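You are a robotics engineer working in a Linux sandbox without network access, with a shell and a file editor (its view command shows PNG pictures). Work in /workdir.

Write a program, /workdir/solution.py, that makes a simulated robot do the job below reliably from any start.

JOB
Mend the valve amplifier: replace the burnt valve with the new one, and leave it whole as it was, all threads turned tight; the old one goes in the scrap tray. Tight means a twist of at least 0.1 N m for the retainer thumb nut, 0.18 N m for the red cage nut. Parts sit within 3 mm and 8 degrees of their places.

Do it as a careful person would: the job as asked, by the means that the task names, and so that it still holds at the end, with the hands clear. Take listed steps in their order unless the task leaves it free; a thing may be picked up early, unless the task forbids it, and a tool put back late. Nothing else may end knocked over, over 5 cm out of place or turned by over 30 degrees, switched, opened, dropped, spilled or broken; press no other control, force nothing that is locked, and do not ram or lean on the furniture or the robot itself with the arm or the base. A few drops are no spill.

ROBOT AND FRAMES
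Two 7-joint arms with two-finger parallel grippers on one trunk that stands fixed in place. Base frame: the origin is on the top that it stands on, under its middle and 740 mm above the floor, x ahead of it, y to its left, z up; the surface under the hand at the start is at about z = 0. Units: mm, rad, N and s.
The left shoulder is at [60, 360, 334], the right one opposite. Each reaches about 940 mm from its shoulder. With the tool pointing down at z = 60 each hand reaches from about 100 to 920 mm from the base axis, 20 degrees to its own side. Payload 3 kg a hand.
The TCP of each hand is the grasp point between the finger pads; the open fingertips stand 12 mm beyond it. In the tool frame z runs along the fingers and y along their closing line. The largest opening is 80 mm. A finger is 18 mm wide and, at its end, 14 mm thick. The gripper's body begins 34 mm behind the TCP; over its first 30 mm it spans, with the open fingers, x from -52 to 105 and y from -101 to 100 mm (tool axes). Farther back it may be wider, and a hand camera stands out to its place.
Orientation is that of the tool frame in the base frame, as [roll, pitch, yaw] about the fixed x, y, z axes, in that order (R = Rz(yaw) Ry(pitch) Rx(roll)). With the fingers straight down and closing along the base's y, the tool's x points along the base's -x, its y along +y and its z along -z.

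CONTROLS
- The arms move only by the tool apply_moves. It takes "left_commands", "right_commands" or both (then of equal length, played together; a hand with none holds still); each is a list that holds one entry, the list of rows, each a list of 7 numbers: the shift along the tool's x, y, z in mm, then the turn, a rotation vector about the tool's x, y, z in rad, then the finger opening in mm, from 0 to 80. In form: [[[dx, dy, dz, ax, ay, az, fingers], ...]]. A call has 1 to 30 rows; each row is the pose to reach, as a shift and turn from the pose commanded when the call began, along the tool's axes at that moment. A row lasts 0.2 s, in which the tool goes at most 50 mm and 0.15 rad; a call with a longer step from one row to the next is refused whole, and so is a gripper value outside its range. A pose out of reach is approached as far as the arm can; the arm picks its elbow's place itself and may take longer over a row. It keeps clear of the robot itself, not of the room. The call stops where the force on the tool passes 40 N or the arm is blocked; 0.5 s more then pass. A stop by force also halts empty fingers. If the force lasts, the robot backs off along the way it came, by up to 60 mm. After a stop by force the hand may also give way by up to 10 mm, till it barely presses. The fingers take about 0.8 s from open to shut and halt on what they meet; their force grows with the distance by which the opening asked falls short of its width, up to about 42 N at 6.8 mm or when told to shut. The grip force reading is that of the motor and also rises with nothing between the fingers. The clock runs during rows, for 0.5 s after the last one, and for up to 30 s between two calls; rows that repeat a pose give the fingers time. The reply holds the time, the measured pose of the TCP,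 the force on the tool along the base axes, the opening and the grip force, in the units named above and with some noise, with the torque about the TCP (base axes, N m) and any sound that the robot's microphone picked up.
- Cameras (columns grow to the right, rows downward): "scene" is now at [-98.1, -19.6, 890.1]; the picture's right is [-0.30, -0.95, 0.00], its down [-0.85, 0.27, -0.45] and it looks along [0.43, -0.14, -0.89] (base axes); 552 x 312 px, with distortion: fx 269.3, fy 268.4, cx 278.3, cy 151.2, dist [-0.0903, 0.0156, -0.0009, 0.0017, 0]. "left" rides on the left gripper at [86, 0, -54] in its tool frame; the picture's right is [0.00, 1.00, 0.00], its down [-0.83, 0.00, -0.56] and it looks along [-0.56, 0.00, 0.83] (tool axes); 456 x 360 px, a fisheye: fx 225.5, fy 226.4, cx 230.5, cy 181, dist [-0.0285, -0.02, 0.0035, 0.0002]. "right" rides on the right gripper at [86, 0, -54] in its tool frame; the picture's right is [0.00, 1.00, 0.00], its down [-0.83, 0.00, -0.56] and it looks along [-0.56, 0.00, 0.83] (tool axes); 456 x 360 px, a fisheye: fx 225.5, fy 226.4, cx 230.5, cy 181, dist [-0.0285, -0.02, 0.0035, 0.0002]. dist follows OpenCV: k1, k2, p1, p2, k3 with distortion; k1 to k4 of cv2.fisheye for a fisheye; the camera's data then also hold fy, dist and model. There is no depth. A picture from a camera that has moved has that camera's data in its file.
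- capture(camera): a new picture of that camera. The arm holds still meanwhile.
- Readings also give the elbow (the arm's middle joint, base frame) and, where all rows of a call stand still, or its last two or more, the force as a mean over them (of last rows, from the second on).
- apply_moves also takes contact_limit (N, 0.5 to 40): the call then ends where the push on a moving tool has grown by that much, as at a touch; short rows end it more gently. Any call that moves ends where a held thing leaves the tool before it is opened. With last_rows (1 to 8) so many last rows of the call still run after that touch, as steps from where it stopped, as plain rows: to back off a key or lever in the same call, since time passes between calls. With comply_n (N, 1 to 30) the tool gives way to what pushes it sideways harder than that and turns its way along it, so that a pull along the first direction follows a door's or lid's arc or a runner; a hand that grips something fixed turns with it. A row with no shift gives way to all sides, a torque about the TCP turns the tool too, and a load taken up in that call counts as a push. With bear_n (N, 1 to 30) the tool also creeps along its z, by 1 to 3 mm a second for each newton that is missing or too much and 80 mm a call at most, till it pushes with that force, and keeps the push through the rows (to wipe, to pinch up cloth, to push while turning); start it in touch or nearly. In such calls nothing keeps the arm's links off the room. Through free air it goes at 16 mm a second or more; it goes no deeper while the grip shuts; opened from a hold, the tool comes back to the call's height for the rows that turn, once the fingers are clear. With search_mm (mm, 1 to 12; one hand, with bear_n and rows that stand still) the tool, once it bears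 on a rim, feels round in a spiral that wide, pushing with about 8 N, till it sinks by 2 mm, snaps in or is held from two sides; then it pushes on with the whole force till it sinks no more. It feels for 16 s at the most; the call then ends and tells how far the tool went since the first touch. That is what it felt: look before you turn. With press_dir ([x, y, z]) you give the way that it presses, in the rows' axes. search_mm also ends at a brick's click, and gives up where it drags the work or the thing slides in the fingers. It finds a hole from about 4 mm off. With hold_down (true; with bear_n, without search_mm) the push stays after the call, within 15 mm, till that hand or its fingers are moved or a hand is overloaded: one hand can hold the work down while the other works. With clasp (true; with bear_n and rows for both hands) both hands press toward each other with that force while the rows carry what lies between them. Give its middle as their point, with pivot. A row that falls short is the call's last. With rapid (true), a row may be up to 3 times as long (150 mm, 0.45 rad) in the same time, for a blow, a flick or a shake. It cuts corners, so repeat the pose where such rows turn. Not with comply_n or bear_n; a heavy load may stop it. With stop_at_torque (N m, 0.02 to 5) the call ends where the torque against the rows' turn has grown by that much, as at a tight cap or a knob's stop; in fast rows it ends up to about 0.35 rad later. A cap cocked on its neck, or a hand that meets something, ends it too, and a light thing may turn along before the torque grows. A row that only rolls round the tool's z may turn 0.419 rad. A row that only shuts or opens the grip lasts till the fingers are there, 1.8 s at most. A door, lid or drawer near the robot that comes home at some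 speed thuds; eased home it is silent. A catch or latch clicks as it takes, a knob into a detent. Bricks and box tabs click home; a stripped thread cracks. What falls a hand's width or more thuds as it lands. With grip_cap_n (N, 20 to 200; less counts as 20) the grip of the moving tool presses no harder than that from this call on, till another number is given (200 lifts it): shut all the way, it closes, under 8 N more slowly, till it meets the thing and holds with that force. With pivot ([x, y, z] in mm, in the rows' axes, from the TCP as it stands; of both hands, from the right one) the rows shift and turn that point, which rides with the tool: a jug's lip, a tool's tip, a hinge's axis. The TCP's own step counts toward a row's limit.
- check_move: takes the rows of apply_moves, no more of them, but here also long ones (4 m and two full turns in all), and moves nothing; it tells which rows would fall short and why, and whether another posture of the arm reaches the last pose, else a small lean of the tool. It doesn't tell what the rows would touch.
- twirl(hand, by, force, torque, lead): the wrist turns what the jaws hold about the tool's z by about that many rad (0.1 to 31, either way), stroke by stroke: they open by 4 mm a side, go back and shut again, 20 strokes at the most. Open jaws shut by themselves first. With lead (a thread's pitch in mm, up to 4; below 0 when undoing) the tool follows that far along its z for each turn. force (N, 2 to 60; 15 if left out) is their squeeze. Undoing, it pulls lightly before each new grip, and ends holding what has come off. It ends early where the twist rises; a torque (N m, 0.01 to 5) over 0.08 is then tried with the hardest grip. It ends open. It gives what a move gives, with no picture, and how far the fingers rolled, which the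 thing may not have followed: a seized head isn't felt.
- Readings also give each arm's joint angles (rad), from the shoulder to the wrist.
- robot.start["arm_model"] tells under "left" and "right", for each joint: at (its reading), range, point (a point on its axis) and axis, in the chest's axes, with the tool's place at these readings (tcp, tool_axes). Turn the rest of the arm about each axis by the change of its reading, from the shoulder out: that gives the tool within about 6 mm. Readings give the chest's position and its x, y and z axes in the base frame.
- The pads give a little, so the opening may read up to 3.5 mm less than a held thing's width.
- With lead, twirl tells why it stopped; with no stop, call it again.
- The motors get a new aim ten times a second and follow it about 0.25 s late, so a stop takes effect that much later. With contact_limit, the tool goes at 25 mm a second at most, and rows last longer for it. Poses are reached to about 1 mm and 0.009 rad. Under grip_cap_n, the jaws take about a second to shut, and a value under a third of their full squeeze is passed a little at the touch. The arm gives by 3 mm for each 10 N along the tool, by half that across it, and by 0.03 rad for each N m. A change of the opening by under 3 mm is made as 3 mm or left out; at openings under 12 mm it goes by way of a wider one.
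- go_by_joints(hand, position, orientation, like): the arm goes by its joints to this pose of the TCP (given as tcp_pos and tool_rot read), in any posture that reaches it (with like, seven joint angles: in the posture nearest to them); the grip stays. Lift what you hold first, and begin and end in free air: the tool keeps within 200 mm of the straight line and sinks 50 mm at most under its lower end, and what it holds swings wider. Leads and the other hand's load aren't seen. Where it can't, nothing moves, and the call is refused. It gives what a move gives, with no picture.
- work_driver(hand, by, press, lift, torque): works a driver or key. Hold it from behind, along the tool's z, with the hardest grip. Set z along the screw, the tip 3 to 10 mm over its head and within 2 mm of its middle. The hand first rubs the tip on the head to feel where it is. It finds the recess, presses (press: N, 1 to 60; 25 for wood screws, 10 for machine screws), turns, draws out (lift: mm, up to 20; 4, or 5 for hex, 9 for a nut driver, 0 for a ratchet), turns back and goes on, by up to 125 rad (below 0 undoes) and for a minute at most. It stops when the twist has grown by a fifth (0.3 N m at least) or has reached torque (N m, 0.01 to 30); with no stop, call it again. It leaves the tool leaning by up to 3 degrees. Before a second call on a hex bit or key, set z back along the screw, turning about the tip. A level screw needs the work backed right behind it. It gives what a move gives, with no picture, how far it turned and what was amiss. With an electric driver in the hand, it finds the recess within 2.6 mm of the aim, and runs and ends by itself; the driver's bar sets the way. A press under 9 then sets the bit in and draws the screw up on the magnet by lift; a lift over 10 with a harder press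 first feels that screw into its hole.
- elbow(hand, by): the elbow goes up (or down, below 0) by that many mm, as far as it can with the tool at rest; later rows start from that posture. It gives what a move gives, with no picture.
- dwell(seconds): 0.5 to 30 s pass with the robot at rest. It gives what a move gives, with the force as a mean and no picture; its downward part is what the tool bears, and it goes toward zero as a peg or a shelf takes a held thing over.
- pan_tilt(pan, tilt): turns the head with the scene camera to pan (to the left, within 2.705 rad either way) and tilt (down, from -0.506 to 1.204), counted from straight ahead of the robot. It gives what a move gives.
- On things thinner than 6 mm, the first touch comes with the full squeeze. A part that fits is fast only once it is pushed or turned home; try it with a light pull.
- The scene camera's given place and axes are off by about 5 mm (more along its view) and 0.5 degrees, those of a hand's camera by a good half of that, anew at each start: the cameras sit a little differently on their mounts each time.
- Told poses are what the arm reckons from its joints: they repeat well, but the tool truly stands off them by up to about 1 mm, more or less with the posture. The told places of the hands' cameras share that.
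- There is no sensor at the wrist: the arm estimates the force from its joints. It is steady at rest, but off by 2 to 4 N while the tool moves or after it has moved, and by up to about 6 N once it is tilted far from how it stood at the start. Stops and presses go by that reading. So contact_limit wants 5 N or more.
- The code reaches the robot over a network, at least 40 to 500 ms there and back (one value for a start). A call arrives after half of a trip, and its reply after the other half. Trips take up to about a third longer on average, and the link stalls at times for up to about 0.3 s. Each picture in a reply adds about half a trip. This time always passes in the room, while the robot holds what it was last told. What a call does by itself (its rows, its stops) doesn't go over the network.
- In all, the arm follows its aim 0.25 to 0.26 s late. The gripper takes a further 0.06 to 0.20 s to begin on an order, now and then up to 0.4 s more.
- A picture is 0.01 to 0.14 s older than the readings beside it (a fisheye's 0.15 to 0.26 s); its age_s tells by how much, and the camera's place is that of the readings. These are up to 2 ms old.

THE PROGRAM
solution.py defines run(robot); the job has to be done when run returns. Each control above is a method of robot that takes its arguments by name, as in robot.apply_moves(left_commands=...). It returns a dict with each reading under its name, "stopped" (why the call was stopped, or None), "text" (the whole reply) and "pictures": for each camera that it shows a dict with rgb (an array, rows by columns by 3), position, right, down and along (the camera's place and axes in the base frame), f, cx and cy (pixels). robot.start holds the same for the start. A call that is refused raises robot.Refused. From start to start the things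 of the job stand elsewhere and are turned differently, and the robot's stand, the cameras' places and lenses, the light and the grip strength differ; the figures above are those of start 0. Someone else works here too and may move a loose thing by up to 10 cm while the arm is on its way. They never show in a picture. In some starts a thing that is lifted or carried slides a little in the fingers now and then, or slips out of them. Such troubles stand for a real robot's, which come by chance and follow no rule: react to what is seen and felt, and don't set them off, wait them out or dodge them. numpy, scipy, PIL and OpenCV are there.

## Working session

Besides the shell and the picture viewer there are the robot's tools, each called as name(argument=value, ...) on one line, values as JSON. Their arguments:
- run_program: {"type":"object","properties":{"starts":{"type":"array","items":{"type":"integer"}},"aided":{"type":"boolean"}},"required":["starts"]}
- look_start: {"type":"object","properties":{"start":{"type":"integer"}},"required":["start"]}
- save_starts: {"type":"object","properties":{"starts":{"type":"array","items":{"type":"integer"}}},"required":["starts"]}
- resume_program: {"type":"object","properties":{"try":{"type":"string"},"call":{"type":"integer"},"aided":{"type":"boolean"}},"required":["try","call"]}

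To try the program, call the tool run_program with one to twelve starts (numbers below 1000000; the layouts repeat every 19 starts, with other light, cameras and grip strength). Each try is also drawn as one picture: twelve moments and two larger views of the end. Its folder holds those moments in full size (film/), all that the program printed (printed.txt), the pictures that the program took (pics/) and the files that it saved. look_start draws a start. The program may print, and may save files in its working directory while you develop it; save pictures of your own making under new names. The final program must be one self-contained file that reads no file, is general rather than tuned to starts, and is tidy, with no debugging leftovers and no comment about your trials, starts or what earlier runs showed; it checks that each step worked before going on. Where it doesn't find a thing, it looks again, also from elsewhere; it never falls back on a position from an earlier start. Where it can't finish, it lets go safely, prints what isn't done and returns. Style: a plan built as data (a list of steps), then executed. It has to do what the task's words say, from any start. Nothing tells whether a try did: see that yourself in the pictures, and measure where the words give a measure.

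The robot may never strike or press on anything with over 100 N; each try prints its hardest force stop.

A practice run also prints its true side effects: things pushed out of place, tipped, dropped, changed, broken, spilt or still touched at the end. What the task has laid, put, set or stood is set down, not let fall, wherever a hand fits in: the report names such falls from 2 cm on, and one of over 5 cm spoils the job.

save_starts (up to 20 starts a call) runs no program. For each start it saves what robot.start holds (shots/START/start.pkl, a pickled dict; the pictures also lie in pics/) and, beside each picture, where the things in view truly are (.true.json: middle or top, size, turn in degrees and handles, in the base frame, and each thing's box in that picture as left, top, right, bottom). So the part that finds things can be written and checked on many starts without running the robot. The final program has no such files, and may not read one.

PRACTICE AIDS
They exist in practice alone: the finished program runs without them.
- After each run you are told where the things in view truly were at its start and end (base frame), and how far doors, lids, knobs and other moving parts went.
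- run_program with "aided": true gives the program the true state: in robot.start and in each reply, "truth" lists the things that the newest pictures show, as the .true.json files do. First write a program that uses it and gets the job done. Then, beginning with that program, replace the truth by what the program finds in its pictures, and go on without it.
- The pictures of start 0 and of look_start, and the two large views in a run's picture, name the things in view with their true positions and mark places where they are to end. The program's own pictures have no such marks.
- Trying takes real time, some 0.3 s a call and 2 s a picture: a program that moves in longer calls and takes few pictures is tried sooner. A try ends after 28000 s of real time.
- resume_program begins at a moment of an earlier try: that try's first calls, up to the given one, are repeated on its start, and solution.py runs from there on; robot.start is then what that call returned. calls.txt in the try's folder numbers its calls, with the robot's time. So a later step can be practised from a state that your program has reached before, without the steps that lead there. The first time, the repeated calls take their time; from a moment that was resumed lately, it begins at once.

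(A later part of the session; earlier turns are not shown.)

```bash
cd /workdir && wc -l src/*.py dev/*.py && cat dev/mk.sh && cat src/a_core.py
```

```text
   267 src/a_core.py
   169 src/b_vis.py
    38 src/c_room.py
   281 src/d_things.py
   217 src/e_bench.py
   453 src/f_job.py
    23 dev/aid.py
    45 dev/cam.py
   199 dev/core.py
    27 dev/e1.py
    14 dev/e2.py
    12 dev/e3.py
    45 dev/e4.py
    31 dev/e5.py
    22 dev/e6.py
    33 dev/e7.py
   126 dev/e8.py
    36 dev/e9.py
    33 dev/fake.py
    26 dev/kin.py
     4 dev/lib.py
    89 dev/lib0.py
     6 dev/log.py
    14 dev/mont.py
    18 dev/overview.py
    31 dev/room.py
    62 dev/spy.py
     9 dev/t1.py
     8 dev/t10.py
    18 dev/t11.py
    25 dev/t12.py
    14 dev/t13.py
    17 dev/t14.py
    13 dev/t2.py
    51 dev/t3.py
    18 dev/t4.py
    15 dev/t5.py
    13 dev/t6.py
    14 dev/t7.py
    25 dev/t8.py
    10 dev/t9.py
   150 dev/vis.py
    13 dev/x1.py
  2734 total
#!/bin/bash
cd /workdir; cat src/[a-f]_*.py "$@" > solution.py; python3 -m py_compile solution.py && wc -l solution.py; python3 -m pyflakes solution.py 2>/dev/null | head
"""Replace the burnt valve of the amplifier with the new one and put everything else back.

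The left hand does the work, guided by its own camera. The right hand holds the new valve
while the left one changes its grip. Lengths are in mm, angles in rad, in the base frame.
"""
import itertools
import math
from dataclasses import dataclass

import cv2
import numpy as np
from scipy.optimize import least_squares, minimize
from scipy.spatial.transform import Rotation

rad = math.radians
TURN = 2 * math.pi
UP = np.array([0.0, 0.0, 1.0])
TOOL_DOWN = np.diag([-1.0, 1.0, -1.0])
SHOULDERS = {"left": np.array([60.0, 360.0]), "right": np.array([60.0, -360.0])}
CAMERA = np.array([86.0, 0.0, -54.0])       # a hand's camera in its tool frame
TIP = 12.0                                  # the fingertips stand this far beyond the TCP
HARDEST = 200                               # the grip cap that leaves the full squeeze


class Trouble(Exception):
    """A step did not work out."""


class Slipped(Trouble):
    """What a hand held has left its fingers."""


# ---------------------------------------------------------------- geometry

def vec(*values):
    return np.array(values, float)


def heading(angle):
    return vec(math.cos(angle), math.sin(angle), 0.0)


def angle_of(direction):
    return math.atan2(direction[1], direction[0])


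def wrap(angle, near=0.0):
    return near + (angle - near + math.pi) % TURN - math.pi


def turn(rotation_vector):
    return Rotation.from_rotvec(rotation_vector).as_matrix()


def rotvec(matrix):
    return Rotation.from_matrix(matrix).as_rotvec()


def roll_pitch_yaw(axes):
    yaw = angle_of(axes[:, 0])
    rest = turn(-UP * yaw) @ axes
    return [math.atan2(-rest[1, 2], rest[1, 1]), math.atan2(-rest[2, 0], rest[0, 0]), yaw]


def level(point, z):
    return vec(point[0], point[1], z)


def apart(points, point):
    """Distance as seen from above."""
    return np.linalg.norm(points[..., :2] - point[:2], axis=-1)


def off_line(points, start, end):
    """Distance, as seen from above, from the stretch between two points."""
    way, offsets = (end - start)[:2], points[..., :2] - start[:2]
    share = np.clip(offsets @ way / (way @ way + 1e-9), 0, 1)
    return np.linalg.norm(offsets - share[..., None] * way, axis=-1)


def pointing_down(yaw, tilt=0.0):
    """Tool axes. At yaw 0 the fingers close along y, the camera toward the robot; tilt lifts the camera."""
    return turn(UP * yaw) @ TOOL_DOWN @ turn(vec(0, tilt, 0))


def swing_and_yaw(axes):
    """Split tool axes into a yaw about the vertical and the swing away from it that follows."""
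    across = np.cross(-UP, axes[:, 2])
    size = np.linalg.norm(across)
    swing = across * math.atan2(size, -axes[2, 2]) / (size + 1e-12)
    return swing, angle_of(-turn(swing).T @ axes[:, 0])


def leg(start, start_axes, end, end_axes, step):
    """Poses along a straight line, close enough together to be rows."""
    spin = rotvec(start_axes.T @ end_axes)
    count = max(1, math.ceil(np.linalg.norm(end - start) / step), math.ceil(np.linalg.norm(spin) / 0.145))
    return [(start + share * (end - start), start_axes @ turn(share * spin))
            for share in np.arange(1, count + 1) / count]


# ---------------------------------------------------------------- hands

class Hand:
    """One arm. It keeps the commanded pose (the aim), as all rows count from there."""

    WRIST = (rad(-186), rad(94))        # the left tool's yaw, counted from the arm's bearing

    def __init__(self, robot, side):
        self.robot, self.side = robot, side
        self.sign = 1 if side == "left" else -1
        self.reply = robot.start
        self.opening = 80.0
        self.carried_width = None
        self.resync()

    def read(self, name):
        return np.array(self.reply[f"{self.side}_{name}"], float)

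    @property
    def pos(self):
        return self.read("tcp_pos")

    @property
    def axes(self):
        return Rotation.from_euler("xyz", self.read("tool_rot")).as_matrix()

    @property
    def yaw(self):
        """The commanded yaw, unwrapped as the wrist stands."""
        near = self.bearing(self.aim) + self.sign * self.read("joint angles")[6]
        return wrap(swing_and_yaw(self.aim_axes)[1], near)

    def resync(self):
        self.aim, self.aim_axes = self.pos, self.axes

    def bearing(self, point):
        return angle_of(point[:2] - SHOULDERS[self.side])

    def yaw_range(self, point):
        return sorted(self.bearing(point) + self.sign * end for end in self.WRIST)

    def can_turn_to(self, yaw, point):
        low, high = self.yaw_range(point)
        return low <= wrap(yaw, (low + high) / 2) <= high

    def play(self, rows, **options):
        """Run rows. Returns whether a touch that was asked for ended them."""
        rows = [[float(value) for value in row] for row in rows]
        self.reply = self.robot.apply_moves(**{self.side + "_commands": [rows]}, **options)
        stopped = self.reply["stopped"]
        self.opening = rows[-1][6]
        self.aim = self.aim + self.aim_axes @ rows[-1][:3]
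        self.aim_axes = self.aim_axes @ turn(rows[-1][3:6])
        if stopped or "bear_n" in options:
            self.resync()
        if self.carried_width and ("held thing" in (stopped or "") or not self.holds(self.carried_width)):
            self.carried_width = None
            raise Slipped(f"the {self.side} hand lost what it held")
        if stopped and not options.keys() & {"contact_limit", "bear_n"}:
            raise Trouble(stopped)
        return bool(stopped)

    def row_to(self, position, axes):
        return [*(self.aim_axes.T @ (position - self.aim)), *rotvec(self.aim_axes.T @ axes), self.opening]

    def follow(self, poses, **options):
        """Pass through (position, axes) poses, one to a row."""
        while poses:
            rows = [self.row_to(*pose) for pose in poses[:30]]
            rows = list(itertools.takewhile(lambda row: np.linalg.norm(row[3:6]) < 2.6, rows))
            poses = poses[len(rows):]
            if self.play(rows, **options):
                return True
        return False

    def go(self, position, axes=None, step=30.0, **options):
        axes = self.aim_axes if axes is None else axes
        return self.follow(leg(self.aim, self.aim_axes, position, axes, step), **options)

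    def feel(self, position, step=2.5, limit=8):
        """Creep toward a place. Returns whether the hand met something on the way."""
        return self.go(position, step=step, contact_limit=limit)

    def back_off(self, distance, step=25.0):
        self.go(self.aim - distance * self.aim_axes[:, 2], step=step)

    def route(self, position, axes, height):
        """Poses that lead up to a height, across (turning the way that the wrist allows) and down."""
        height = max(height, self.aim[2], position[2])
        start, end = level(self.aim, height), level(position, height)
        swing, yaw = swing_and_yaw(self.aim_axes)[0], self.yaw
        end_swing, end_yaw = swing_and_yaw(axes)
        end_yaw = wrap(end_yaw, np.mean(self.yaw_range(position)))
        angle = abs(end_yaw - yaw) + np.linalg.norm(end_swing - swing)
        count = max(1, math.ceil(apart(end, start) / 40), math.ceil(angle / 0.145))
        across = [(start + share * (end - start),
                   turn(swing + share * (end_swing - swing)) @ pointing_down(yaw + share * (end_yaw - yaw)))
                  for share in np.clip(np.arange(count + 2) / count, 0, 1)]
        near = level(position, min(height, position[2] + 36))
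        return (leg(self.aim, self.aim_axes, start, self.aim_axes, 30) + across
                + leg(end, axes, near, axes, 30) + leg(near, axes, position, axes, 12))

    def reaches(self, poses):
        rows = [[float(value) for value in self.row_to(*pose)] for pose in poses[::-3][::-1][-30:]]
        return "fall short" not in self.robot.check_move(**{self.side + "_commands": [rows]})["text"]

    def travel(self, position, axes, height):
        self.follow(self.route(position, axes, height))
        if np.linalg.norm(self.pos - self.aim) > 4:
            self.resync()

    def swing_to(self, position, axes, joints):
        self.reply = self.robot.go_by_joints(hand=self.side, position=position.tolist(),
                                             orientation=roll_pitch_yaw(axes), like=joints)
        self.resync()
        if np.linalg.norm(self.pos - position) > 10:
            raise Trouble(f"the {self.side} arm did not reach its posture")

    def settle(self, position, axes):
        """Take up a pose in free air exactly. The arm ignores tiny steps, so it comes from behind."""
        behind = position - 4 * axes[:, 2]
        for _ in range(3):
            self.follow(leg(self.aim, self.aim_axes, behind, axes, 25) + [(behind, axes)] + [(position, axes)] * 2)
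            miss = self.pos - position
            if np.linalg.norm(miss) < 0.5:
                return
            self.aim = self.aim + 0.8 * miss
        if np.linalg.norm(miss) > 3:
            raise Trouble(f"the {self.side} hand cannot take up its pose")

    def holds(self, width):
        return abs(self.read("grip_width") - width) < 4.5

    def fingers(self, opening, **options):
        self.carried_width = None
        self.play([[0, 0, 0, 0, 0, 0, opening]], **options)

    def grip(self, width, squeeze):
        """Shut the fingers. Returns whether they hold something that wide."""
        self.fingers(0, grip_cap_n=squeeze)
        self.carried_width = width if self.holds(width) else None
        return self.carried_width is not None

    def roll_rows(self, yaw, opening, lift=0.0):
        angle = yaw - self.yaw
        return [[0, 0, -lift, 0, 0, -part, opening]
                for part in np.linspace(0, angle, 1 + max(1, math.ceil(abs(angle) / 0.41)))[1:]]

    def roll_to(self, yaw):
        self.play(self.roll_rows(yaw, self.opening))

    def stroke(self, start, end, opening, height, squeeze):
        """Open, take up the height, wind back to one yaw, shut and turn to the other."""
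        self.carried_width, lift = None, height - self.aim[2]
        self.play([[0, 0, 0, 0, 0, 0, opening], [0, 0, -lift, 0, 0, 0, opening]]
                  + self.roll_rows(start, opening, lift))
        self.play([[0] * 7] + self.roll_rows(end, 0), grip_cap_n=squeeze)

    def let_go_twist(self, opening):
        """Open the fingers. Returns the twist that they bore, free of the reading's offset."""
        held = self.read("wrist_torque")[2]
        self.fingers(opening)
        return held - self.read("wrist_torque")[2]

    def picture(self):
        return self.robot.capture(camera=self.side)["pictures"][self.side]
```

```bash
cd /workdir && cat src/b_vis.py src/c_room.py
```

```text
# ---------------------------------------------------------------- pictures

class View:
    """A picture with its camera. The mount is a small shift and turn of the camera in its own axes."""

    def __init__(self, picture, mount=np.zeros(6)):
        self.picture = picture
        self.rgb = picture["rgb"].astype(np.float32)
        told = np.array([picture["right"], picture["down"], picture["along"]], float).T
        told = Rotation.from_matrix(told).as_matrix()
        self.eye = np.array(picture["position"], float) + told @ mount[:3]
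        self.axes = told @ turn(mount[3:])
        self.focal = vec(picture["f"], picture["fy"])
        self.centre = vec(picture["cx"], picture["cy"])

    def project(self, points):
        """Pixels of points; those outside the lens's field get a pixel outside the picture."""
        seen = (np.asarray(points, float) - self.eye) @ self.axes
        k = self.picture["dist"]
        off_axis = np.hypot(seen[..., 0], seen[..., 1]) + 1e-9
        angle = np.arctan2(off_axis, seen[..., 2])
        if self.picture["model"] == "fisheye":
            bent = angle * np.polyval([k[3], k[2], k[1], k[0], 1], angle ** 2)
        else:
            bent = np.tan(angle) * np.polyval([k[4], k[1], k[0], 1], np.tan(angle) ** 2)
        pixels = seen[..., :2] * (bent / off_axis)[..., None] * self.focal + self.centre
        return np.where((angle < 1.0)[..., None], pixels, -100.0)

    def sees(self, points):
        """Whether points lie within the picture; of a hand's camera, in the part clear of the fingers."""
        height, width = self.rgb.shape[:2]
        pixels = self.project(points)
        bottom = 0.65 * height if self.picture["model"] == "fisheye" else height
        return ((pixels > 2) & (pixels < vec(width, bottom) - 2)).all(-1)

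    def sample(self, points):
        """Colours at a grid of points, black where they are out of sight."""
        pixels = self.project(points).astype(np.float32)
        return np.clip(cv2.remap(self.rgb, pixels[..., 0], pixels[..., 1], cv2.INTER_CUBIC), 0, 255)


class Chart:
    """A view laid flat on the level plane through a point: rows run along y, columns along x."""

    def __init__(self, view, middle, reach, cell):
        self.middle, self.cell, self.half = np.array(middle, float), cell, round(reach / cell)
        steps = np.arange(-self.half, self.half + 1) * cell
        self.points = self.middle + np.stack([*np.meshgrid(steps, steps), np.zeros((steps.size,) * 2)], -1)
        self.rgb = view.sample(self.points)
        self.seen = view.sees(self.points)

    def blur(self, layer, sigma):
        """A mean over the surroundings that leaves out what is out of sight."""
        weight = self.seen.astype(np.float32)
        return blur(layer * weight, sigma / self.cell) / np.maximum(blur(weight, sigma / self.cell), 0.05)

    def point(self, column, row):
        return self.middle + vec(column - self.half, row - self.half, 0) * self.cell

    def lookup(self, layer, points):
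        cells = ((points - self.middle)[..., :2] / self.cell + self.half).astype(np.float32)
        cells = cells.reshape(1, -1, 2) if cells.ndim < 3 else cells
        values = cv2.remap(layer, cells[..., 0], cells[..., 1], cv2.INTER_LINEAR, borderMode=cv2.BORDER_REPLICATE)
        return values.reshape(points.shape[:-1])


def redness(rgb):
    red, green, blue = np.moveaxis(rgb, -1, 0)
    return (red - green - 1.5 * np.abs(green - blue)) / (red + 25)


def yellowness(rgb):
    red, green, blue = np.moveaxis(rgb, -1, 0)
    return (np.minimum(red, 1.35 * green) - blue) / (red + 25)


def blur(image, sigma):
    return cv2.GaussianBlur(image, (0, 0), sigma)


def edge_field(rgb, sigma):
    """Edges as doubled-angle vectors, whose length levels off at 1 for a clear edge."""
    smooth = blur(np.log(rgb + 30), sigma)
    gx, gy = (cv2.Sobel(smooth, cv2.CV_32F, *order) * sigma / 8 for order in ((1, 0), (0, 1)))
    strength = (gx * gx + gy * gy).sum(-1)
    field = np.stack([(gx * gx - gy * gy).sum(-1), (2 * gx * gy).sum(-1)], -1)
    return field / (np.sqrt(strength + 1e-9) * (np.sqrt(strength) + 0.08))[..., None]


def circle(radius, x=0.0, y=0.0, span=math.pi):
    """An outline: rows of x, y and the direction across the edge, about a millimetre apart."""
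    angles = np.linspace(-span, span, max(24, round(2 * span * radius)), endpoint=False)
    return np.column_stack([x + radius * np.cos(angles), y + radius * np.sin(angles), angles])


def lengthwise(start, end, *offsets):
    return np.array([(x, sign * y, math.pi / 2) for x in np.arange(start, end + 0.1)
                     for y in offsets for sign in (-1, 1)])


def crosswise(reach, *places):
    return np.array([(x, y, 0.0) for x in places for y in np.arange(-reach, reach + 0.1)])


def placed(outline, x, y, yaw):
    """The outline's points in the plane and the doubled-angle vectors of its edges."""
    points = np.column_stack([outline[:, :2], np.zeros(len(outline))]) @ turn(UP * yaw).T + vec(x, y, 0)
    across = 2 * (outline[:, 2] + yaw)
    return points, np.column_stack([np.cos(across), np.sin(across)])


def match_outline(view, outline, around, reach, yaws, cell, likely=None):
    """The place and yaw at which a level outline lies best on the picture's edges, and how well (to 1)."""
    size = np.linalg.norm(outline[:, :2], axis=1).max()
    chart = Chart(view, around, reach + size + 4 * cell, cell)
    field = edge_field(chart.rgb, 1.5)
    half = math.ceil(size / cell) + 1
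    bonus = 0.0 if likely is None else likely(chart)[half:-half, half:-half]
    best = (-np.inf, None)
    for yaw in yaws:
        points, edges = placed(outline, 0, 0, yaw)
        xs, ys = (np.round(points[:, :2] / cell).astype(int) + half).T
        stamp = np.zeros((2 * half + 1, 2 * half + 1, 2), np.float32)
        np.add.at(stamp, (ys, xs), edges / len(edges))
        _, score, _, (column, row) = cv2.minMaxLoc(cv2.matchTemplate(field, stamp, cv2.TM_CCORR) + bonus)
        if score > best[0]:
            best = score, vec(*chart.point(column + half, row + half)[:2], yaw * size)
    layers = cv2.split(field)

    def misfit(pose):
        points, edges = placed(outline, pose[0], pose[1], pose[2] / size)
        return -np.mean(sum(chart.lookup(layer, points) * edge for layer, edge in zip(layers, edges.T)))

    fit = minimize(misfit, best[1], method="Nelder-Mead",
                   options={"initial_simplex": best[1] + cell * np.eye(4, 3), "xatol": 0.03})
    return level(fit.x, around[2]), fit.x[2] / size, -fit.fun


def peaks(chart, response, spacing, count):
    """The points of a chart's highest peaks, the highest first."""
    size = 2 * round(spacing / chart.cell) + 1
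    tops = response == cv2.dilate(response, np.ones((size, size), np.uint8))
    return chart.points[tops][np.argsort(-response[tops])[:count]]


def blobs(chart, mask):
    """The points of each connected patch of a mask, the largest first."""
    count, labels = cv2.connectedComponents(mask.astype(np.uint8))
    sizes = np.bincount(labels.ravel())
    return [chart.points[labels == label] for label in sorted(range(1, count), key=lambda n: -sizes[n])[:12]]


def fit_disc(view, guess, radius, colour):
    """The middle of a round top, from its far rim, where its colour gives way to the background."""
    middle, radii = np.array(guess, float), np.linspace(radius - 3.5, radius + 3.5, 36)
    for _ in range(4):
        angles = angle_of(middle - view.eye) + np.linspace(-1.6, 1.6, 48)
        spokes = np.column_stack([np.cos(angles), np.sin(angles), 0 * angles])
        tint = view.sample(middle + spokes[:, None] * radii[None, :, None]) @ colour
        inside, outside = tint[:, :6].mean(1, keepdims=True), tint[:, -6:].mean(1, keepdims=True)
        share = np.clip((tint - outside) / np.maximum(inside - outside, 5), 0, 1).mean(1)
        rim = (middle + spokes * (radii[0] + 7 * share)[:, None])[:, :2]
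        fit = least_squares(lambda xy: np.linalg.norm(rim - xy, axis=1) - radius, middle[:2],
                            loss="cauchy", f_scale=0.25)
        middle = level(fit.x, middle[2])
    sound = (np.abs(fit.fun) < 0.7) & (inside - outside > 12).ravel()
    return middle, sound.mean()


# ---------------------------------------------------------------- room for the hand

def solid(x_range, y_range, top):
    """Points on the sides and the top of a block that stands on the table."""
    xs, ys = (np.linspace(*span, 2 + int((span[1] - span[0]) / 8)) for span in (x_range, y_range))
    points = np.stack(np.meshgrid(xs, ys, np.linspace(2, top, 2 + int(top / 12))), -1).reshape(-1, 3)
    return points[np.isin(points[:, 0], x_range) | np.isin(points[:, 1], y_range) | (points[:, 2] == top)]


def columns(points, top, lean=np.zeros(3)):
    """Points on upright or leaning lines that rise from the table at the given places."""
    heights = np.linspace(2, top, 2 + int(top / 15))
    return (points * vec(1, 1, 0) + heights[:, None, None] * (UP + lean)).reshape(-1, 3)


def hand_blocks(opening):
    """The hand in its own axes: x from, x to, |y| from, |y| to, and how far along z each part reaches."""
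    half = opening / 2
    return np.array([(-10.5, 10.5, half, half + 14, TIP), (-10.5, 10.5, half, half + 20, -8),
                     (-12, 12, half, half + 26, -15), (-21, 21, 0, 102, -34), (-52, 0, 0, 22, -38),
                     (72, 115, 0, 16, -45), (0, 72, 0, 16, -58), (-50, 50, 0, 50, -105),
                     (-30, 30, 0, 92, -108), (-70, 70, 0, 70, -200)])


def clearance(position, axes, opening, obstacles):
    """The least gap between the obstacles' points and the hand on its way in along the fingers."""
    x, y, z = ((obstacles - position) @ axes).T
    y, blocks = np.abs(y), hand_blocks(opening)[:, :, None]
    gaps = np.stack([np.maximum(blocks[:, 0] - x, x - blocks[:, 1]),
                     np.maximum(blocks[:, 2] - y, y - blocks[:, 3]), z - blocks[:, 4]])
    return np.linalg.norm(np.maximum(gaps, 0), axis=0).min(initial=50.0)


def lowest_point(position, axes, opening):
    corners = [(x, y, z) for *xs, _, reach, z in hand_blocks(opening) for x in xs for y in (-reach, reach)]
    return (position + np.array(corners) @ axes.T)[:, 2].min()
```

```bash
cd /workdir && cat src/d_things.py
```

```text
# ---------------------------------------------------------------- the things of the job

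# The amplifier's frame: under the post, x toward its back, y to its left.
CHASSIS = np.vstack([solid(*block) for block in (
    ((-43, 130), (-126, 121), 52), ((-57, -43), (-6, 16), 44), ((-57, -43), (49, 71), 44),      # box, knobs
    ((-4, 4), (-4, 4), 174), ((-4, 4), (-38, -30), 152), ((-4, 4), (-100, -92), 152),           # post, studs
    ((-12, 12), (28, 90), 110), ((66, 124), (-88, -27), 104), ((66, 126), (27, 103), 112))])    # cans, coils
CLOSED_CAGE = solid((-28, 28), (-113, 113), 162)
SOCKET, SOCKET_TOP, SOCKET_GRIP = -65.0, 54.0, 122.0
SOCKET_OUTLINE = np.vstack([circle(17.5), circle(4.2)])

# A valve, along its axis from the tips of its pins.
VALVE_MIDDLE, BASE_GRIP, TOP_GRIP = 42.5, 22.0, 69.0
GLASS, BASE, RIB = 28.0, 31.5, 17.0
VALVE_OUTLINE = np.vstack([lengthwise(-29, -8, 16, 16), lengthwise(-4, 28, 14.5), lengthwise(-41, -33, 2, 5, 8),
                           crosswise(14, -30, -4, 28), circle(14.5, 28, span=1.5)])


@dataclass(eq=False)
class Part:
    """A piece that comes off the amplifier and goes back. Heights are those of the TCP that holds it."""

    name: str
    seat: float             # its place, to the left of the post
    seated: float           # the height there
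    standing: float         # the height when it stands on the table
    top: float              # its top, counted from the TCP
    size: tuple             # its length and the width that the fingers take
    gap: float              # the opening that passes it
    squeeze: float
    parking: tuple          # a handy place on the table, in the amplifier's frame, and the hand's yaw there

    def __post_init__(self):
        self.lying = None   # (position, the yaw of a hand that takes it) while it is off the amplifier

    @property
    def height(self):
        return self.standing + self.top

    def body(self, position, yaw):
        length, width = vec(*self.size) / 2
        return solid((-length, length), (-width, width), self.height) @ turn(UP * yaw).T + level(position, 0)


@dataclass(eq=False)
class Cover(Part):
    outline: np.ndarray
    least_score: float

    def sightings(self, view, around, reach, yaw, doubt):
        yaws = yaw + np.linspace(-doubt, doubt, 1 + 2 * math.ceil(doubt / rad(2)))
        position, yaw, score = match_outline(view, self.outline, around, reach, yaws, 0.6 if reach < 40 else 1.2)
        return [(position, yaw)] if score > self.least_score else []

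    def hand_yaws(self, yaw):
        return [yaw, yaw + math.pi]


@dataclass(eq=False)
class Nut(Part):
    radius: float
    tint: object            # a function that tells how much a colour is like the nut's
    colour: np.ndarray
    pitch: float
    tight: float            # the twist that is asked for
    sweep: tuple = None     # the hand's yaws that keep the fingers off the post

    def __post_init__(self):
        super().__post_init__()
        self.undone = 0.0   # how far it has been turned out

    def sightings(self, view, around, reach, yaw=0.0, doubt=None):
        chart = Chart(view, around, reach + 2 * self.radius, 0.6 if reach < 40 else 1.2)
        tint = self.tint(chart.rgb)
        core = blur(tint, 0.5 * self.radius / chart.cell)
        found = []
        for guess in peaks(chart, core - blur(tint, 1.5 * self.radius / chart.cell), self.radius, 5):
            if apart(guess, around) < reach + self.radius and chart.lookup(core, guess[None])[0] > 0.27:
                side_in_view = self.height * level(guess - view.eye, 0) / (view.eye - guess)[2]
                middle, sound = fit_disc(view, guess + 0.4 * side_in_view, self.radius, self.colour)
                if sound > 0.6:
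                    found.append((middle, yaw))
        return sorted(found, key=lambda sighting: apart(sighting[0], around))

    def hand_yaws(self, yaw):
        return [yaw + rad(angle) for angle in (0, 30, -30, 60, -60, 90, -90, 180)]


@dataclass(eq=False)
class Valve:
    name: str
    lying: tuple = None     # (its middle, the heading from pins to top) while it is loose

    def frame(self):
        """The tips of its pins as it lies, and its axes: along it, across it and down."""
        middle, angle = self.lying
        axes = turn(UP * angle) @ np.diag([1.0, -1.0, -1.0]) @ turn(vec(0, -0.04, 0))
        return middle - VALVE_MIDDLE * axes[:, 0], axes


@dataclass
class SideGrip:
    """A way to take a lying valve: that far along it, the TCP that far short of its axis."""

    along: float
    side: int               # 1: the camera toward the valve's top
    pitch: float            # the fingers slant toward the pins
    lean: float             # the hand leans round the valve's axis
    short: float = 0.0

    @property
    def gap(self):
        return 36 if self.along > VALVE_MIDDLE else 40

    def pose(self, pins, axes):
        axes = axes @ turn(vec(self.lean, 0, 0))
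        return (pins + axes @ vec(self.along, 0, -self.short),
                axes @ turn(vec(0, -self.pitch, 0)) @ np.diag([self.side, self.side, 1]))


def side_grips(valve, obstacles, places, shorts, least_gap):
    """The grips on a lying valve that leave the hand room, the handiest first."""
    frame, rated = valve.frame(), []
    for along, side, pitch, lean, short in itertools.product(
            places, (1, -1), (0, 15, -15, 30), (0, 8, -8, 15, -15, 22, -22), shorts):
        grip = SideGrip(along, side, rad(pitch), rad(lean), short)
        grip.short += max(0, 1.5 - lowest_point(*grip.pose(*frame), grip.gap)) / math.cos(grip.lean)
        if grip.short <= max(8, short):
            gap = clearance(*grip.pose(*frame), grip.gap, obstacles)
            awkward = 0.1 * abs(lean) + 0.05 * abs(pitch) + 0.02 * abs(along - places[0]) + 0.3 * grip.short
            if gap >= least_gap:
                rated.append((min(gap, 8) - awkward, grip))
    return [grip for _, grip in sorted(rated, key=lambda pair: -pair[0])]


def ways_out(valve, pinch, obstacles):
    """Shifts along the table that bring a hemmed-in valve into the open, the best first."""
    pins, axes = valve.frame()
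    low, rated = obstacles[obstacles[:, 2] < 30], []

    def valve_gap(shift):
        return off_line(low, pins + shift + 14 * axes[:, 0], pins + shift + 71 * axes[:, 0]).min(initial=50)

    for angle, distance in itertools.product(np.arange(0, TURN, rad(22.5)), (25, 45, 70)):
        shift = distance * heading(valve.lying[1] + angle)
        stages = np.linspace(0, shift, 6)
        gaps = [valve_gap(stage) for stage in stages]
        if min(gaps) > min(gaps[0], 20) - 1 and all(
                clearance(*pinch.pose(pins + stage, axes), pinch.gap, obstacles) > 1 for stage in stages):
            room = max(clearance(*SideGrip(55, side, 0, 0).pose(pins + shift, axes), 36, obstacles)
                       for side in (1, -1))
            rated.append((min(room, 12) + 0.5 * min(gaps[1], 22) - 0.05 * distance, shift))
    return [shift for _, shift in sorted(rated, key=lambda pair: -pair[0])]


def make_parts():
    thumb_nut = dict(seated=153.5, standing=18.0, top=-4.5, size=(18, 17), gap=28, squeeze=HARDEST, radius=9.1,
                     tint=brassiness, colour=vec(0.5, 0.5, -1), pitch=0.8, tight=0.1)
    parts = [
        Cover("cage", 0, 145.0, 93.0, 16.0, (224, 54), 72, 25, (270, 555, 0), least_score=0.35,
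              outline=np.vstack([lengthwise(-110, 110, 27), *[crosswise(25, -112, 112)] * 3, *[circle(3.3)] * 2])),
        Cover("retainer", SOCKET, 147.0, 13.0, -10.0, (82, 36), 48, 30, (330, 410, rad(-90)), least_score=0.46,
              outline=np.vstack([lengthwise(-33, 33, 18), crosswise(10, -41, 41),
                                 circle(11.6), circle(3, -31), circle(3, 31)])),
        Nut("red cage nut", 0, 175.5, 14.8, 2.5, (28, 26.5), 38, 30, (140, 410, rad(-90)), radius=13.45,
            tint=redness, colour=vec(1, -0.5, -0.5), pitch=1.0, tight=0.18),
        Nut("outer thumb nut", -96, parking=(200, 410, rad(-90)), **thumb_nut),
        Nut("inner thumb nut", -34, parking=(260, 410, rad(-90)), sweep=(rad(-146), rad(-34)), **thumb_nut)]
    return {part.name: part for part in parts}


def brassiness(rgb):
    return yellowness(rgb) - 0.3


def red_spots(view):
    """Places in a wide picture that look like the red nut on top of the dark cage."""
    chart = Chart(view, vec(420, 0, 175), 480, 3.0)
    red, grey = redness(chart.rgb), np.log(chart.rgb.mean(-1) + 20)
    spots = blur(red, 2.5) - blur(np.maximum(red, 0), 8) - 0.15 * (chart.blur(grey, 30) - chart.blur(grey, 150))
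    return peaks(chart, np.where(chart.seen & (blur(red, 2) > 0.05), spots, -1).astype(np.float32), 40, 3)


def calibrate(pictures, nut, guess):
    """How the camera truly sits on the hand, and where the nut is, from several views of the nut."""
    mount, top = np.zeros(6), guess
    for _ in range(2):
        sighted = []
        for picture in pictures:
            view = View(picture, mount)
            for middle, _ in nut.sightings(view, top, 20)[:1]:
                mm_per_pixel = np.linalg.norm(middle - view.eye) / picture["f"]
                sighted.append((picture, view.project(middle), mm_per_pixel))
        if len(sighted) < len(pictures) - 2:
            raise Trouble("the red nut is not seen well enough")

        def misfit(x):
            misses = [(View(picture, x[:6]).project(level(x[6:], top[2])) - pixel) * scale
                      for picture, pixel, scale in sighted]
            return np.concatenate([x[:3] / 2.5, x[3:6] / 0.006, np.ravel(misses) / 0.15])

        fit = least_squares(misfit, [*mount, *top[:2]], x_scale=[1, 1, 1, 0.003, 0.003, 0.003, 1, 1],
                            loss="soft_l1", f_scale=2.5)
        mount, top = fit.x[:6], level(fit.x[6:], top[2])
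    if np.median(np.abs(fit.fun[6:])) > 3:
        raise Trouble("the views of the red nut disagree")
    return mount, top


def find_tray(view, around, reach):
    """The middle of the yellow tray and the points of its rim."""
    chart = Chart(view, level(around, 30), reach + 90, 2.0)
    for points in blobs(chart, chart.seen & (yellowness(blur(chart.rgb, 1)) > 0.55)):
        middle, sides, _ = box = cv2.minAreaRect(points[:, :2].astype(np.float32))
        if 100 < min(sides) < 135 and 120 < max(sides) < 155 and len(points) * 4 > 0.6 * np.prod(sides):
            corners = cv2.boxPoints(box)
            rim = np.linspace(corners, np.roll(corners, 1, 0), 18).reshape(-1, 2)
            return level(middle, 4), columns(np.column_stack([rim, np.zeros(len(rim))]), 31)
    return None


def find_valve(view, around, reach, shunned):
    """A valve that lies on the table, away from the shunned points: its middle, heading and score."""
    cell = 0.7 if reach < 40 else 1.4

    def likely(chart):
        grey = np.log(chart.rgb.mean(-1) + 20)
        dark = np.clip(chart.blur(grey, 45) - chart.blur(grey, 12), -0.3, 0.3)
        taken = np.zeros(grey.shape, np.uint8)
        for x, y in np.round((shunned - chart.middle)[:, :2] / cell + chart.half).astype(int):
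            cv2.circle(taken, (int(x), int(y)), round(10 / cell), 1, -1)
        return (0.3 * dark - taken - (blur(chart.seen.astype(np.float32), 15 / cell) < 0.9)).astype(np.float32)

    return match_outline(view, VALVE_OUTLINE, level(around, 15), reach, np.arange(0, TURN, rad(6)), cell, likely)


def find_mark(view, foot, reach):
    """The heading of the red rib on an upright valve's base, if it faces the camera within that angle."""
    sideways = np.linspace(-0.98, 0.98, 60)
    facing = angle_of(view.eye - foot)
    ring = RIB * np.array([heading(facing + angle) for angle in np.arcsin(sideways)])
    red = np.median(redness(view.sample(foot + ring + UP * np.arange(17, 31)[:, None, None])), axis=0)
    weight = np.maximum(red - 0.6 * red.max(), 1e-9)
    angle = math.asin(weight @ sideways / weight.sum())
    return facing + angle if red.max() > 0.12 and abs(angle) < reach else None


def against_mat(chart):
    """How much brighter and how much warmer than the mat each cell of a chart is."""
    logs = np.log(blur(chart.rgb, 0.7) + 15)
    bright, warm = logs.mean(-1), logs[..., 0] - logs[..., 2]
    mat = chart.seen & (warm < np.percentile(warm[chart.seen], 45))
    return bright - np.median(bright[mat]), warm - np.median(warm[mat])


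def wooden_things(view, around):
    """Points on the sides of the blocks and boards that lie round a place."""
    chart = Chart(view, level(around, 20), 150, 1.5)
    _, warm = against_mat(chart)
    wood = cv2.morphologyEx((chart.seen & (warm > 0.2)).astype(np.uint8), cv2.MORPH_OPEN, np.ones((7, 7), np.uint8))
    rim = (wood > cv2.erode(wood, np.ones((3, 3), np.uint8))) & (np.indices(wood.shape).sum(0) % 2 == 0)
    inner = (wood > 0) & (np.indices(wood.shape) % 6 == 0).all(0)
    return columns(chart.points[rim | inner], 21)


def pale_things(view, around):
    """Places on the table where something pale stands, such as a leaflet."""
    chart = Chart(view, level(around, 0), 330, 3.0)
    bright, warm = against_mat(chart)
    pale = (chart.seen & (bright + 2 * np.minimum(warm, 0.08) > 0.42) & (warm < 0.3)).astype(np.uint8)
    pale = cv2.morphologyEx(pale, cv2.MORPH_OPEN, np.ones((3, 3), np.uint8))
    return chart.points[(pale > 0) & (np.indices(pale.shape) % 4 == 0).all(0)]


def free_room(view, around):
    """A chart of the table, and on it the distance to the nearest sharp edge or to what is out of sight."""
    chart = Chart(view, level(around, 0), 260, 2.5)
    plain = chart.seen & (np.linalg.norm(edge_field(chart.rgb, 1.5), axis=-1) < 0.5)
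    return chart, cv2.distanceTransform(plain.astype(np.uint8), cv2.DIST_L2, 3) * chart.cell
```

```bash
cd /workdir && cat src/e_bench.py
```

```text
# ---------------------------------------------------------------- looking and getting about

class Bench:
    """What is known of the bench, and the ways to look at it and to move over it."""

    RIGHT_REST = (vec(300, -600, 400), pointing_down(0), [-0.22, -0.79, -0.44, 2.53, -0.31, 1.36, -0.48])
    ELSEWHERE = [vec(0, 0, 0), vec(0, 130, 0), vec(0, -130, 0), vec(-110, 0, 0), vec(110, 0, 0)]

    def __init__(self, robot):
        self.robot = robot
        self.left, self.right = Hand(robot, "left"), Hand(robot, "right")
        self.parts = make_parts()
        self.burnt, self.new = Valve("burnt valve"), Valve("new valve")
        self.mount = np.zeros(6)
        self.post, self.yaw = None, 0.0
        self.tray, self.tray_rim = None, np.zeros((0, 3))
        self.leaflets = np.zeros((0, 3))
        self.table, self.room = None, None

    def at(self, back, left, z=0.0):
        return self.post + turn(UP * self.yaw) @ vec(back, left, z)

    def amplifier(self):
        body = CHASSIS if self.parts["cage"].lying else np.vstack([CHASSIS, CLOSED_CAGE])
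        return body @ turn(UP * self.yaw).T + self.post

    def obstacles(self, but=None):
        known = [self.leaflets, self.tray_rim] + ([] if self.post is None else [self.amplifier()])
        return np.vstack(known + [part.body(*part.lying) for part in self.parts.values()
                                  if part.lying and part is not but])

    def safe_height(self, position, hanging):
        """How high the TCP has to go on its way to a place, with something that hangs that far below it."""
        points = self.obstacles()
        return points[off_line(points, self.left.aim, position) < 140, 2].max(initial=40.0) + hanging + 20

    def move(self, position, axes, hanging=TIP):
        self.left.travel(position, axes, self.safe_height(position, hanging))

    def can_move(self, position, axes, hanging=TIP):
        return self.left.reaches(self.left.route(position, axes, self.safe_height(position, hanging)))

    def view(self):
        return View(self.left.picture(), self.mount)

    def overlook(self, point, height, yaw=None, hanging=TIP):
        """A view from straight above a point, the hand turned and raised as the room and its reach ask."""
        if yaw is None:
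            far = apart(point, SHOULDERS["left"]) > 560
            yaw = self.left.bearing(point) - (rad(170) if far else 0)
        obstacles = self.obstacles()
        poses = []
        for lift, swing in itertools.product((0, 60, 130, 220), (0, -45, 45, -90, 90, 180)):
            axes = pointing_down(yaw + rad(swing), rad(15))
            position = level(point, height + lift) - axes @ CAMERA
            if (self.left.can_turn_to(yaw + rad(swing), position)
                    and clearance(position + (hanging - TIP) * axes[:, 2], axes, 40, obstacles) > 18):
                poses.append((position, axes))
        self.move(*next((pose for pose in poses[:8] if self.can_move(*pose, hanging)), poses[-1]), hanging)
        return self.view()

    def search(self, name, around, height, finder):
        """What the finder makes of the first view, from above a place or from beside it, that shows the thing."""
        for offset in self.ELSEWHERE:
            found = finder(self.overlook(around + offset, height), around + offset / 2)
            if found:
                return found
        raise Trouble(f"the {name} is not found")

    def note_leaflets(self, view, around):
        """Whatever is pale behind the amplifier counts as a tall card that leans back."""
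        feet = pale_things(view, around)
        behind = (feet - self.post) @ heading(self.yaw)
        feet = feet[(behind > 148) & (behind < 270)]
        self.leaflets = np.vstack([self.leaflets, columns(feet, 265, 0.33 * heading(self.yaw))])

    def likely_amplifiers(self):
        yield from red_spots(View(self.robot.start["pictures"]["scene"]))
        self.left.travel(vec(330, 560, 420), pointing_down(0), 420)
        for pan in (0.0, 0.5, -0.5):
            self.robot.pan_tilt(pan=pan, tilt=1.05)
            yield from red_spots(View(self.robot.capture(camera="scene")["pictures"]["scene"]))

    def sight_closed_amplifier(self, view, around, reach):
        """The red nut's top and the amplifier's yaw, if the view shows the nut on the cage."""
        nut, cage = self.parts["red cage nut"], self.parts["cage"]
        for top, _ in nut.sightings(view, level(around, nut.seated + nut.top), reach):
            for _, yaw in cage.sightings(view, level(top, cage.seated + cage.top), 6, rad(-90), rad(80)):
                return top, yaw + rad(90)
        return None

    def find_amplifier(self):
        self.right.travel(*self.RIGHT_REST[:2], 400)
        for guess in self.likely_amplifiers():
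            first = self.overlook(guess, 410, 0.0)
            found = self.sight_closed_amplifier(first, guess, 60)
            if found:
                break
        else:
            raise Trouble("the amplifier is not found")
        top, self.yaw = found
        self.post = level(top, 0)
        low, high = self.left.yaw_range(top)
        pictures = [first.picture]
        for share, height, overhead in ((0.95, 300, True), (0.75, 215, False), (0.55, 300, True),
                                        (0.35, 400, True), (0.2, 215, False), (0.1, 300, True)):
            axes = pointing_down(low + share * (high - low), rad(15) * overhead)
            self.left.travel(level(top, height) - axes @ CAMERA * overhead, axes, 215)
            pictures.append(self.left.picture())
        self.mount, top = calibrate(pictures, self.parts["red cage nut"], top)
        self.post = level(top, 0)
        found = self.sight_closed_amplifier(View(first.picture, self.mount), top, 10)
        if not found:
            raise Trouble("the cage is not seen well enough")
        self.yaw = found[1]

    def look_round(self):
        """Find the leaflet, the free room on the table and the scrap tray."""
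        for side in (self.at(110, -250), self.at(140, 370)):
            view = self.overlook(side, 460)
            self.note_leaflets(view, side)
        self.table, self.room = free_room(view, self.at(240, 480))
        self.tray = self.at(30, 260)
        self.locate_tray()

    def free_spot(self, handy, size, part=None):
        """A free place on the table near a handy one, for a thing of that length and width, and its yaw."""
        yaw, others, choices = self.yaw + handy[2], self.obstacles(but=part), []
        spine = np.linspace(-0.5, 0.5, 9)[:, None] * (size[0] - size[1]) * heading(yaw)
        for shift in itertools.product(range(-90, 91, 15), repeat=2):
            spot = self.at(*np.add(handy[:2], shift))
            gap = min(self.table.lookup(self.room, spot + spine).min(),
                      off_line(others, spot + spine[0], spot + spine[-1]).min())
            cramped = max(0, 330 - apart(spot, SHOULDERS["left"]))
            choices.append((min(gap, 45) - 0.1 * np.hypot(*shift) - cramped, spot))
        return max(choices, key=lambda choice: choice[0])[1], yaw

    def locate_tray(self, hanging=TIP):
        found = find_tray(self.overlook(self.tray, 380, hanging=hanging), self.tray, 100)
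        self.tray, self.tray_rim = found or self.search(
            "scrap tray", self.tray, 500, lambda view, around: find_tray(view, around, 300))

    def centre_on(self, nut):
        """Look at a nut on its thread and set the amplifier's place by it. Returns the nut's top."""
        top = self.at(0, nut.seat, nut.seated + nut.top + nut.pitch * nut.undone / TURN)
        view = self.overlook(top, top[2] + 140, self.yaw - rad(45))
        found = nut.sightings(view, top, 15) or self.search(
            nut.name, top, 360, lambda view, _: nut.sightings(view, top, 25))
        self.post = self.post + level(found[0][0] - top, 0)
        return found[0][0]

    def square_up(self):
        """Set the amplifier's place and yaw by the two thumb nuts."""
        outer, inner = self.parts["outer thumb nut"], self.parts["inner thumb nut"]
        middle = self.at(0, SOCKET, outer.seated + outer.top)

        def both(view, around):
            tops = [top for top, _ in outer.sightings(view, around, 110)]
            pairs = [pair for pair in itertools.permutations(tops, 2)
                     if abs((pair[1] - pair[0]) @ heading(self.yaw + rad(90)) - (inner.seat - outer.seat)) < 4]
            return pairs and [outer.sightings(view, top, 8)[0][0] for top in pairs[0]]

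        first, second = (both(self.overlook(middle, 295, self.yaw), middle)
                         or self.search("pair of thumb nuts", middle, 330, both))
        self.yaw = angle_of(second - first) - rad(90)
        self.post = level(first + second, 0) / 2 - SOCKET * heading(self.yaw + rad(90))

    def sight(self, part, view, around, reach, doubt):
        """A loose part's place in a view, leaving out its twin."""
        twins = [other.lying[0] for other in self.parts.values() if other is not part and other.lying]
        found = part.sightings(view, level(around, part.height), reach, part.lying[1], doubt)
        return [sighting for sighting in found if all(apart(sighting[0], twin) > 10 for twin in twins)]

    def locate(self, part):
        """Find a loose part again: from close above where it was, and if it is not there, from farther off."""
        for _ in range(3):
            position, yaw = part.lying
            view = self.overlook(position, part.height + 110 + 0.6 * part.size[0], yaw)
            found = self.sight(part, view, position, 15, rad(8))
            if found:
                part.lying = found[0]
                return
            part.lying = self.search(part.name, position, part.height + 300,
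                                     lambda view, around: self.sight(part, view, around, 140, rad(90)))[0]
        raise Trouble(f"the {part.name} is not seen well enough")

    def sight_valve(self, valve, view, around, reach):
        """The likeliest place of a lying valve in a view; the new one is not looked for in the scrap tray."""
        shunned = self.obstacles()
        shunned = shunned[shunned[:, 2] < 60]
        if valve is self.new:
            shunned = np.vstack([shunned, self.tray + solid((-50, 50), (-50, 50), 4)])
        return find_valve(view, around, reach, shunned)

    def valve_guesses(self, valve):
        """Where a loose valve was last, then what wide views from there and from round the amplifier show."""
        places = [self.at(20, -230), self.at(-100, -60), self.at(0, 230), self.at(-60, -400), self.at(200, 420)]
        if valve.lying:
            yield valve.lying[0]
            places.insert(0, valve.lying[0])
        for place in places:
            middle, _, score = self.sight_valve(valve, self.overlook(place, 400), place, 190)
            if score > 0.3:
                yield middle

    def locate_valve(self, valve):
        """Find a loose valve from close above. Returns the points of all that stands near it."""
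        for guess in self.valve_guesses(valve):
            view = self.overlook(guess, 230)
            middle, angle, score = self.sight_valve(valve, view, guess, 25)
            if score > 0.38:
                valve.lying = middle, angle
                near = np.vstack([self.obstacles(), wooden_things(view, middle)])
                return near[apart(near, middle) < 260]
        raise Trouble(f"the {valve.name} is not found")
```

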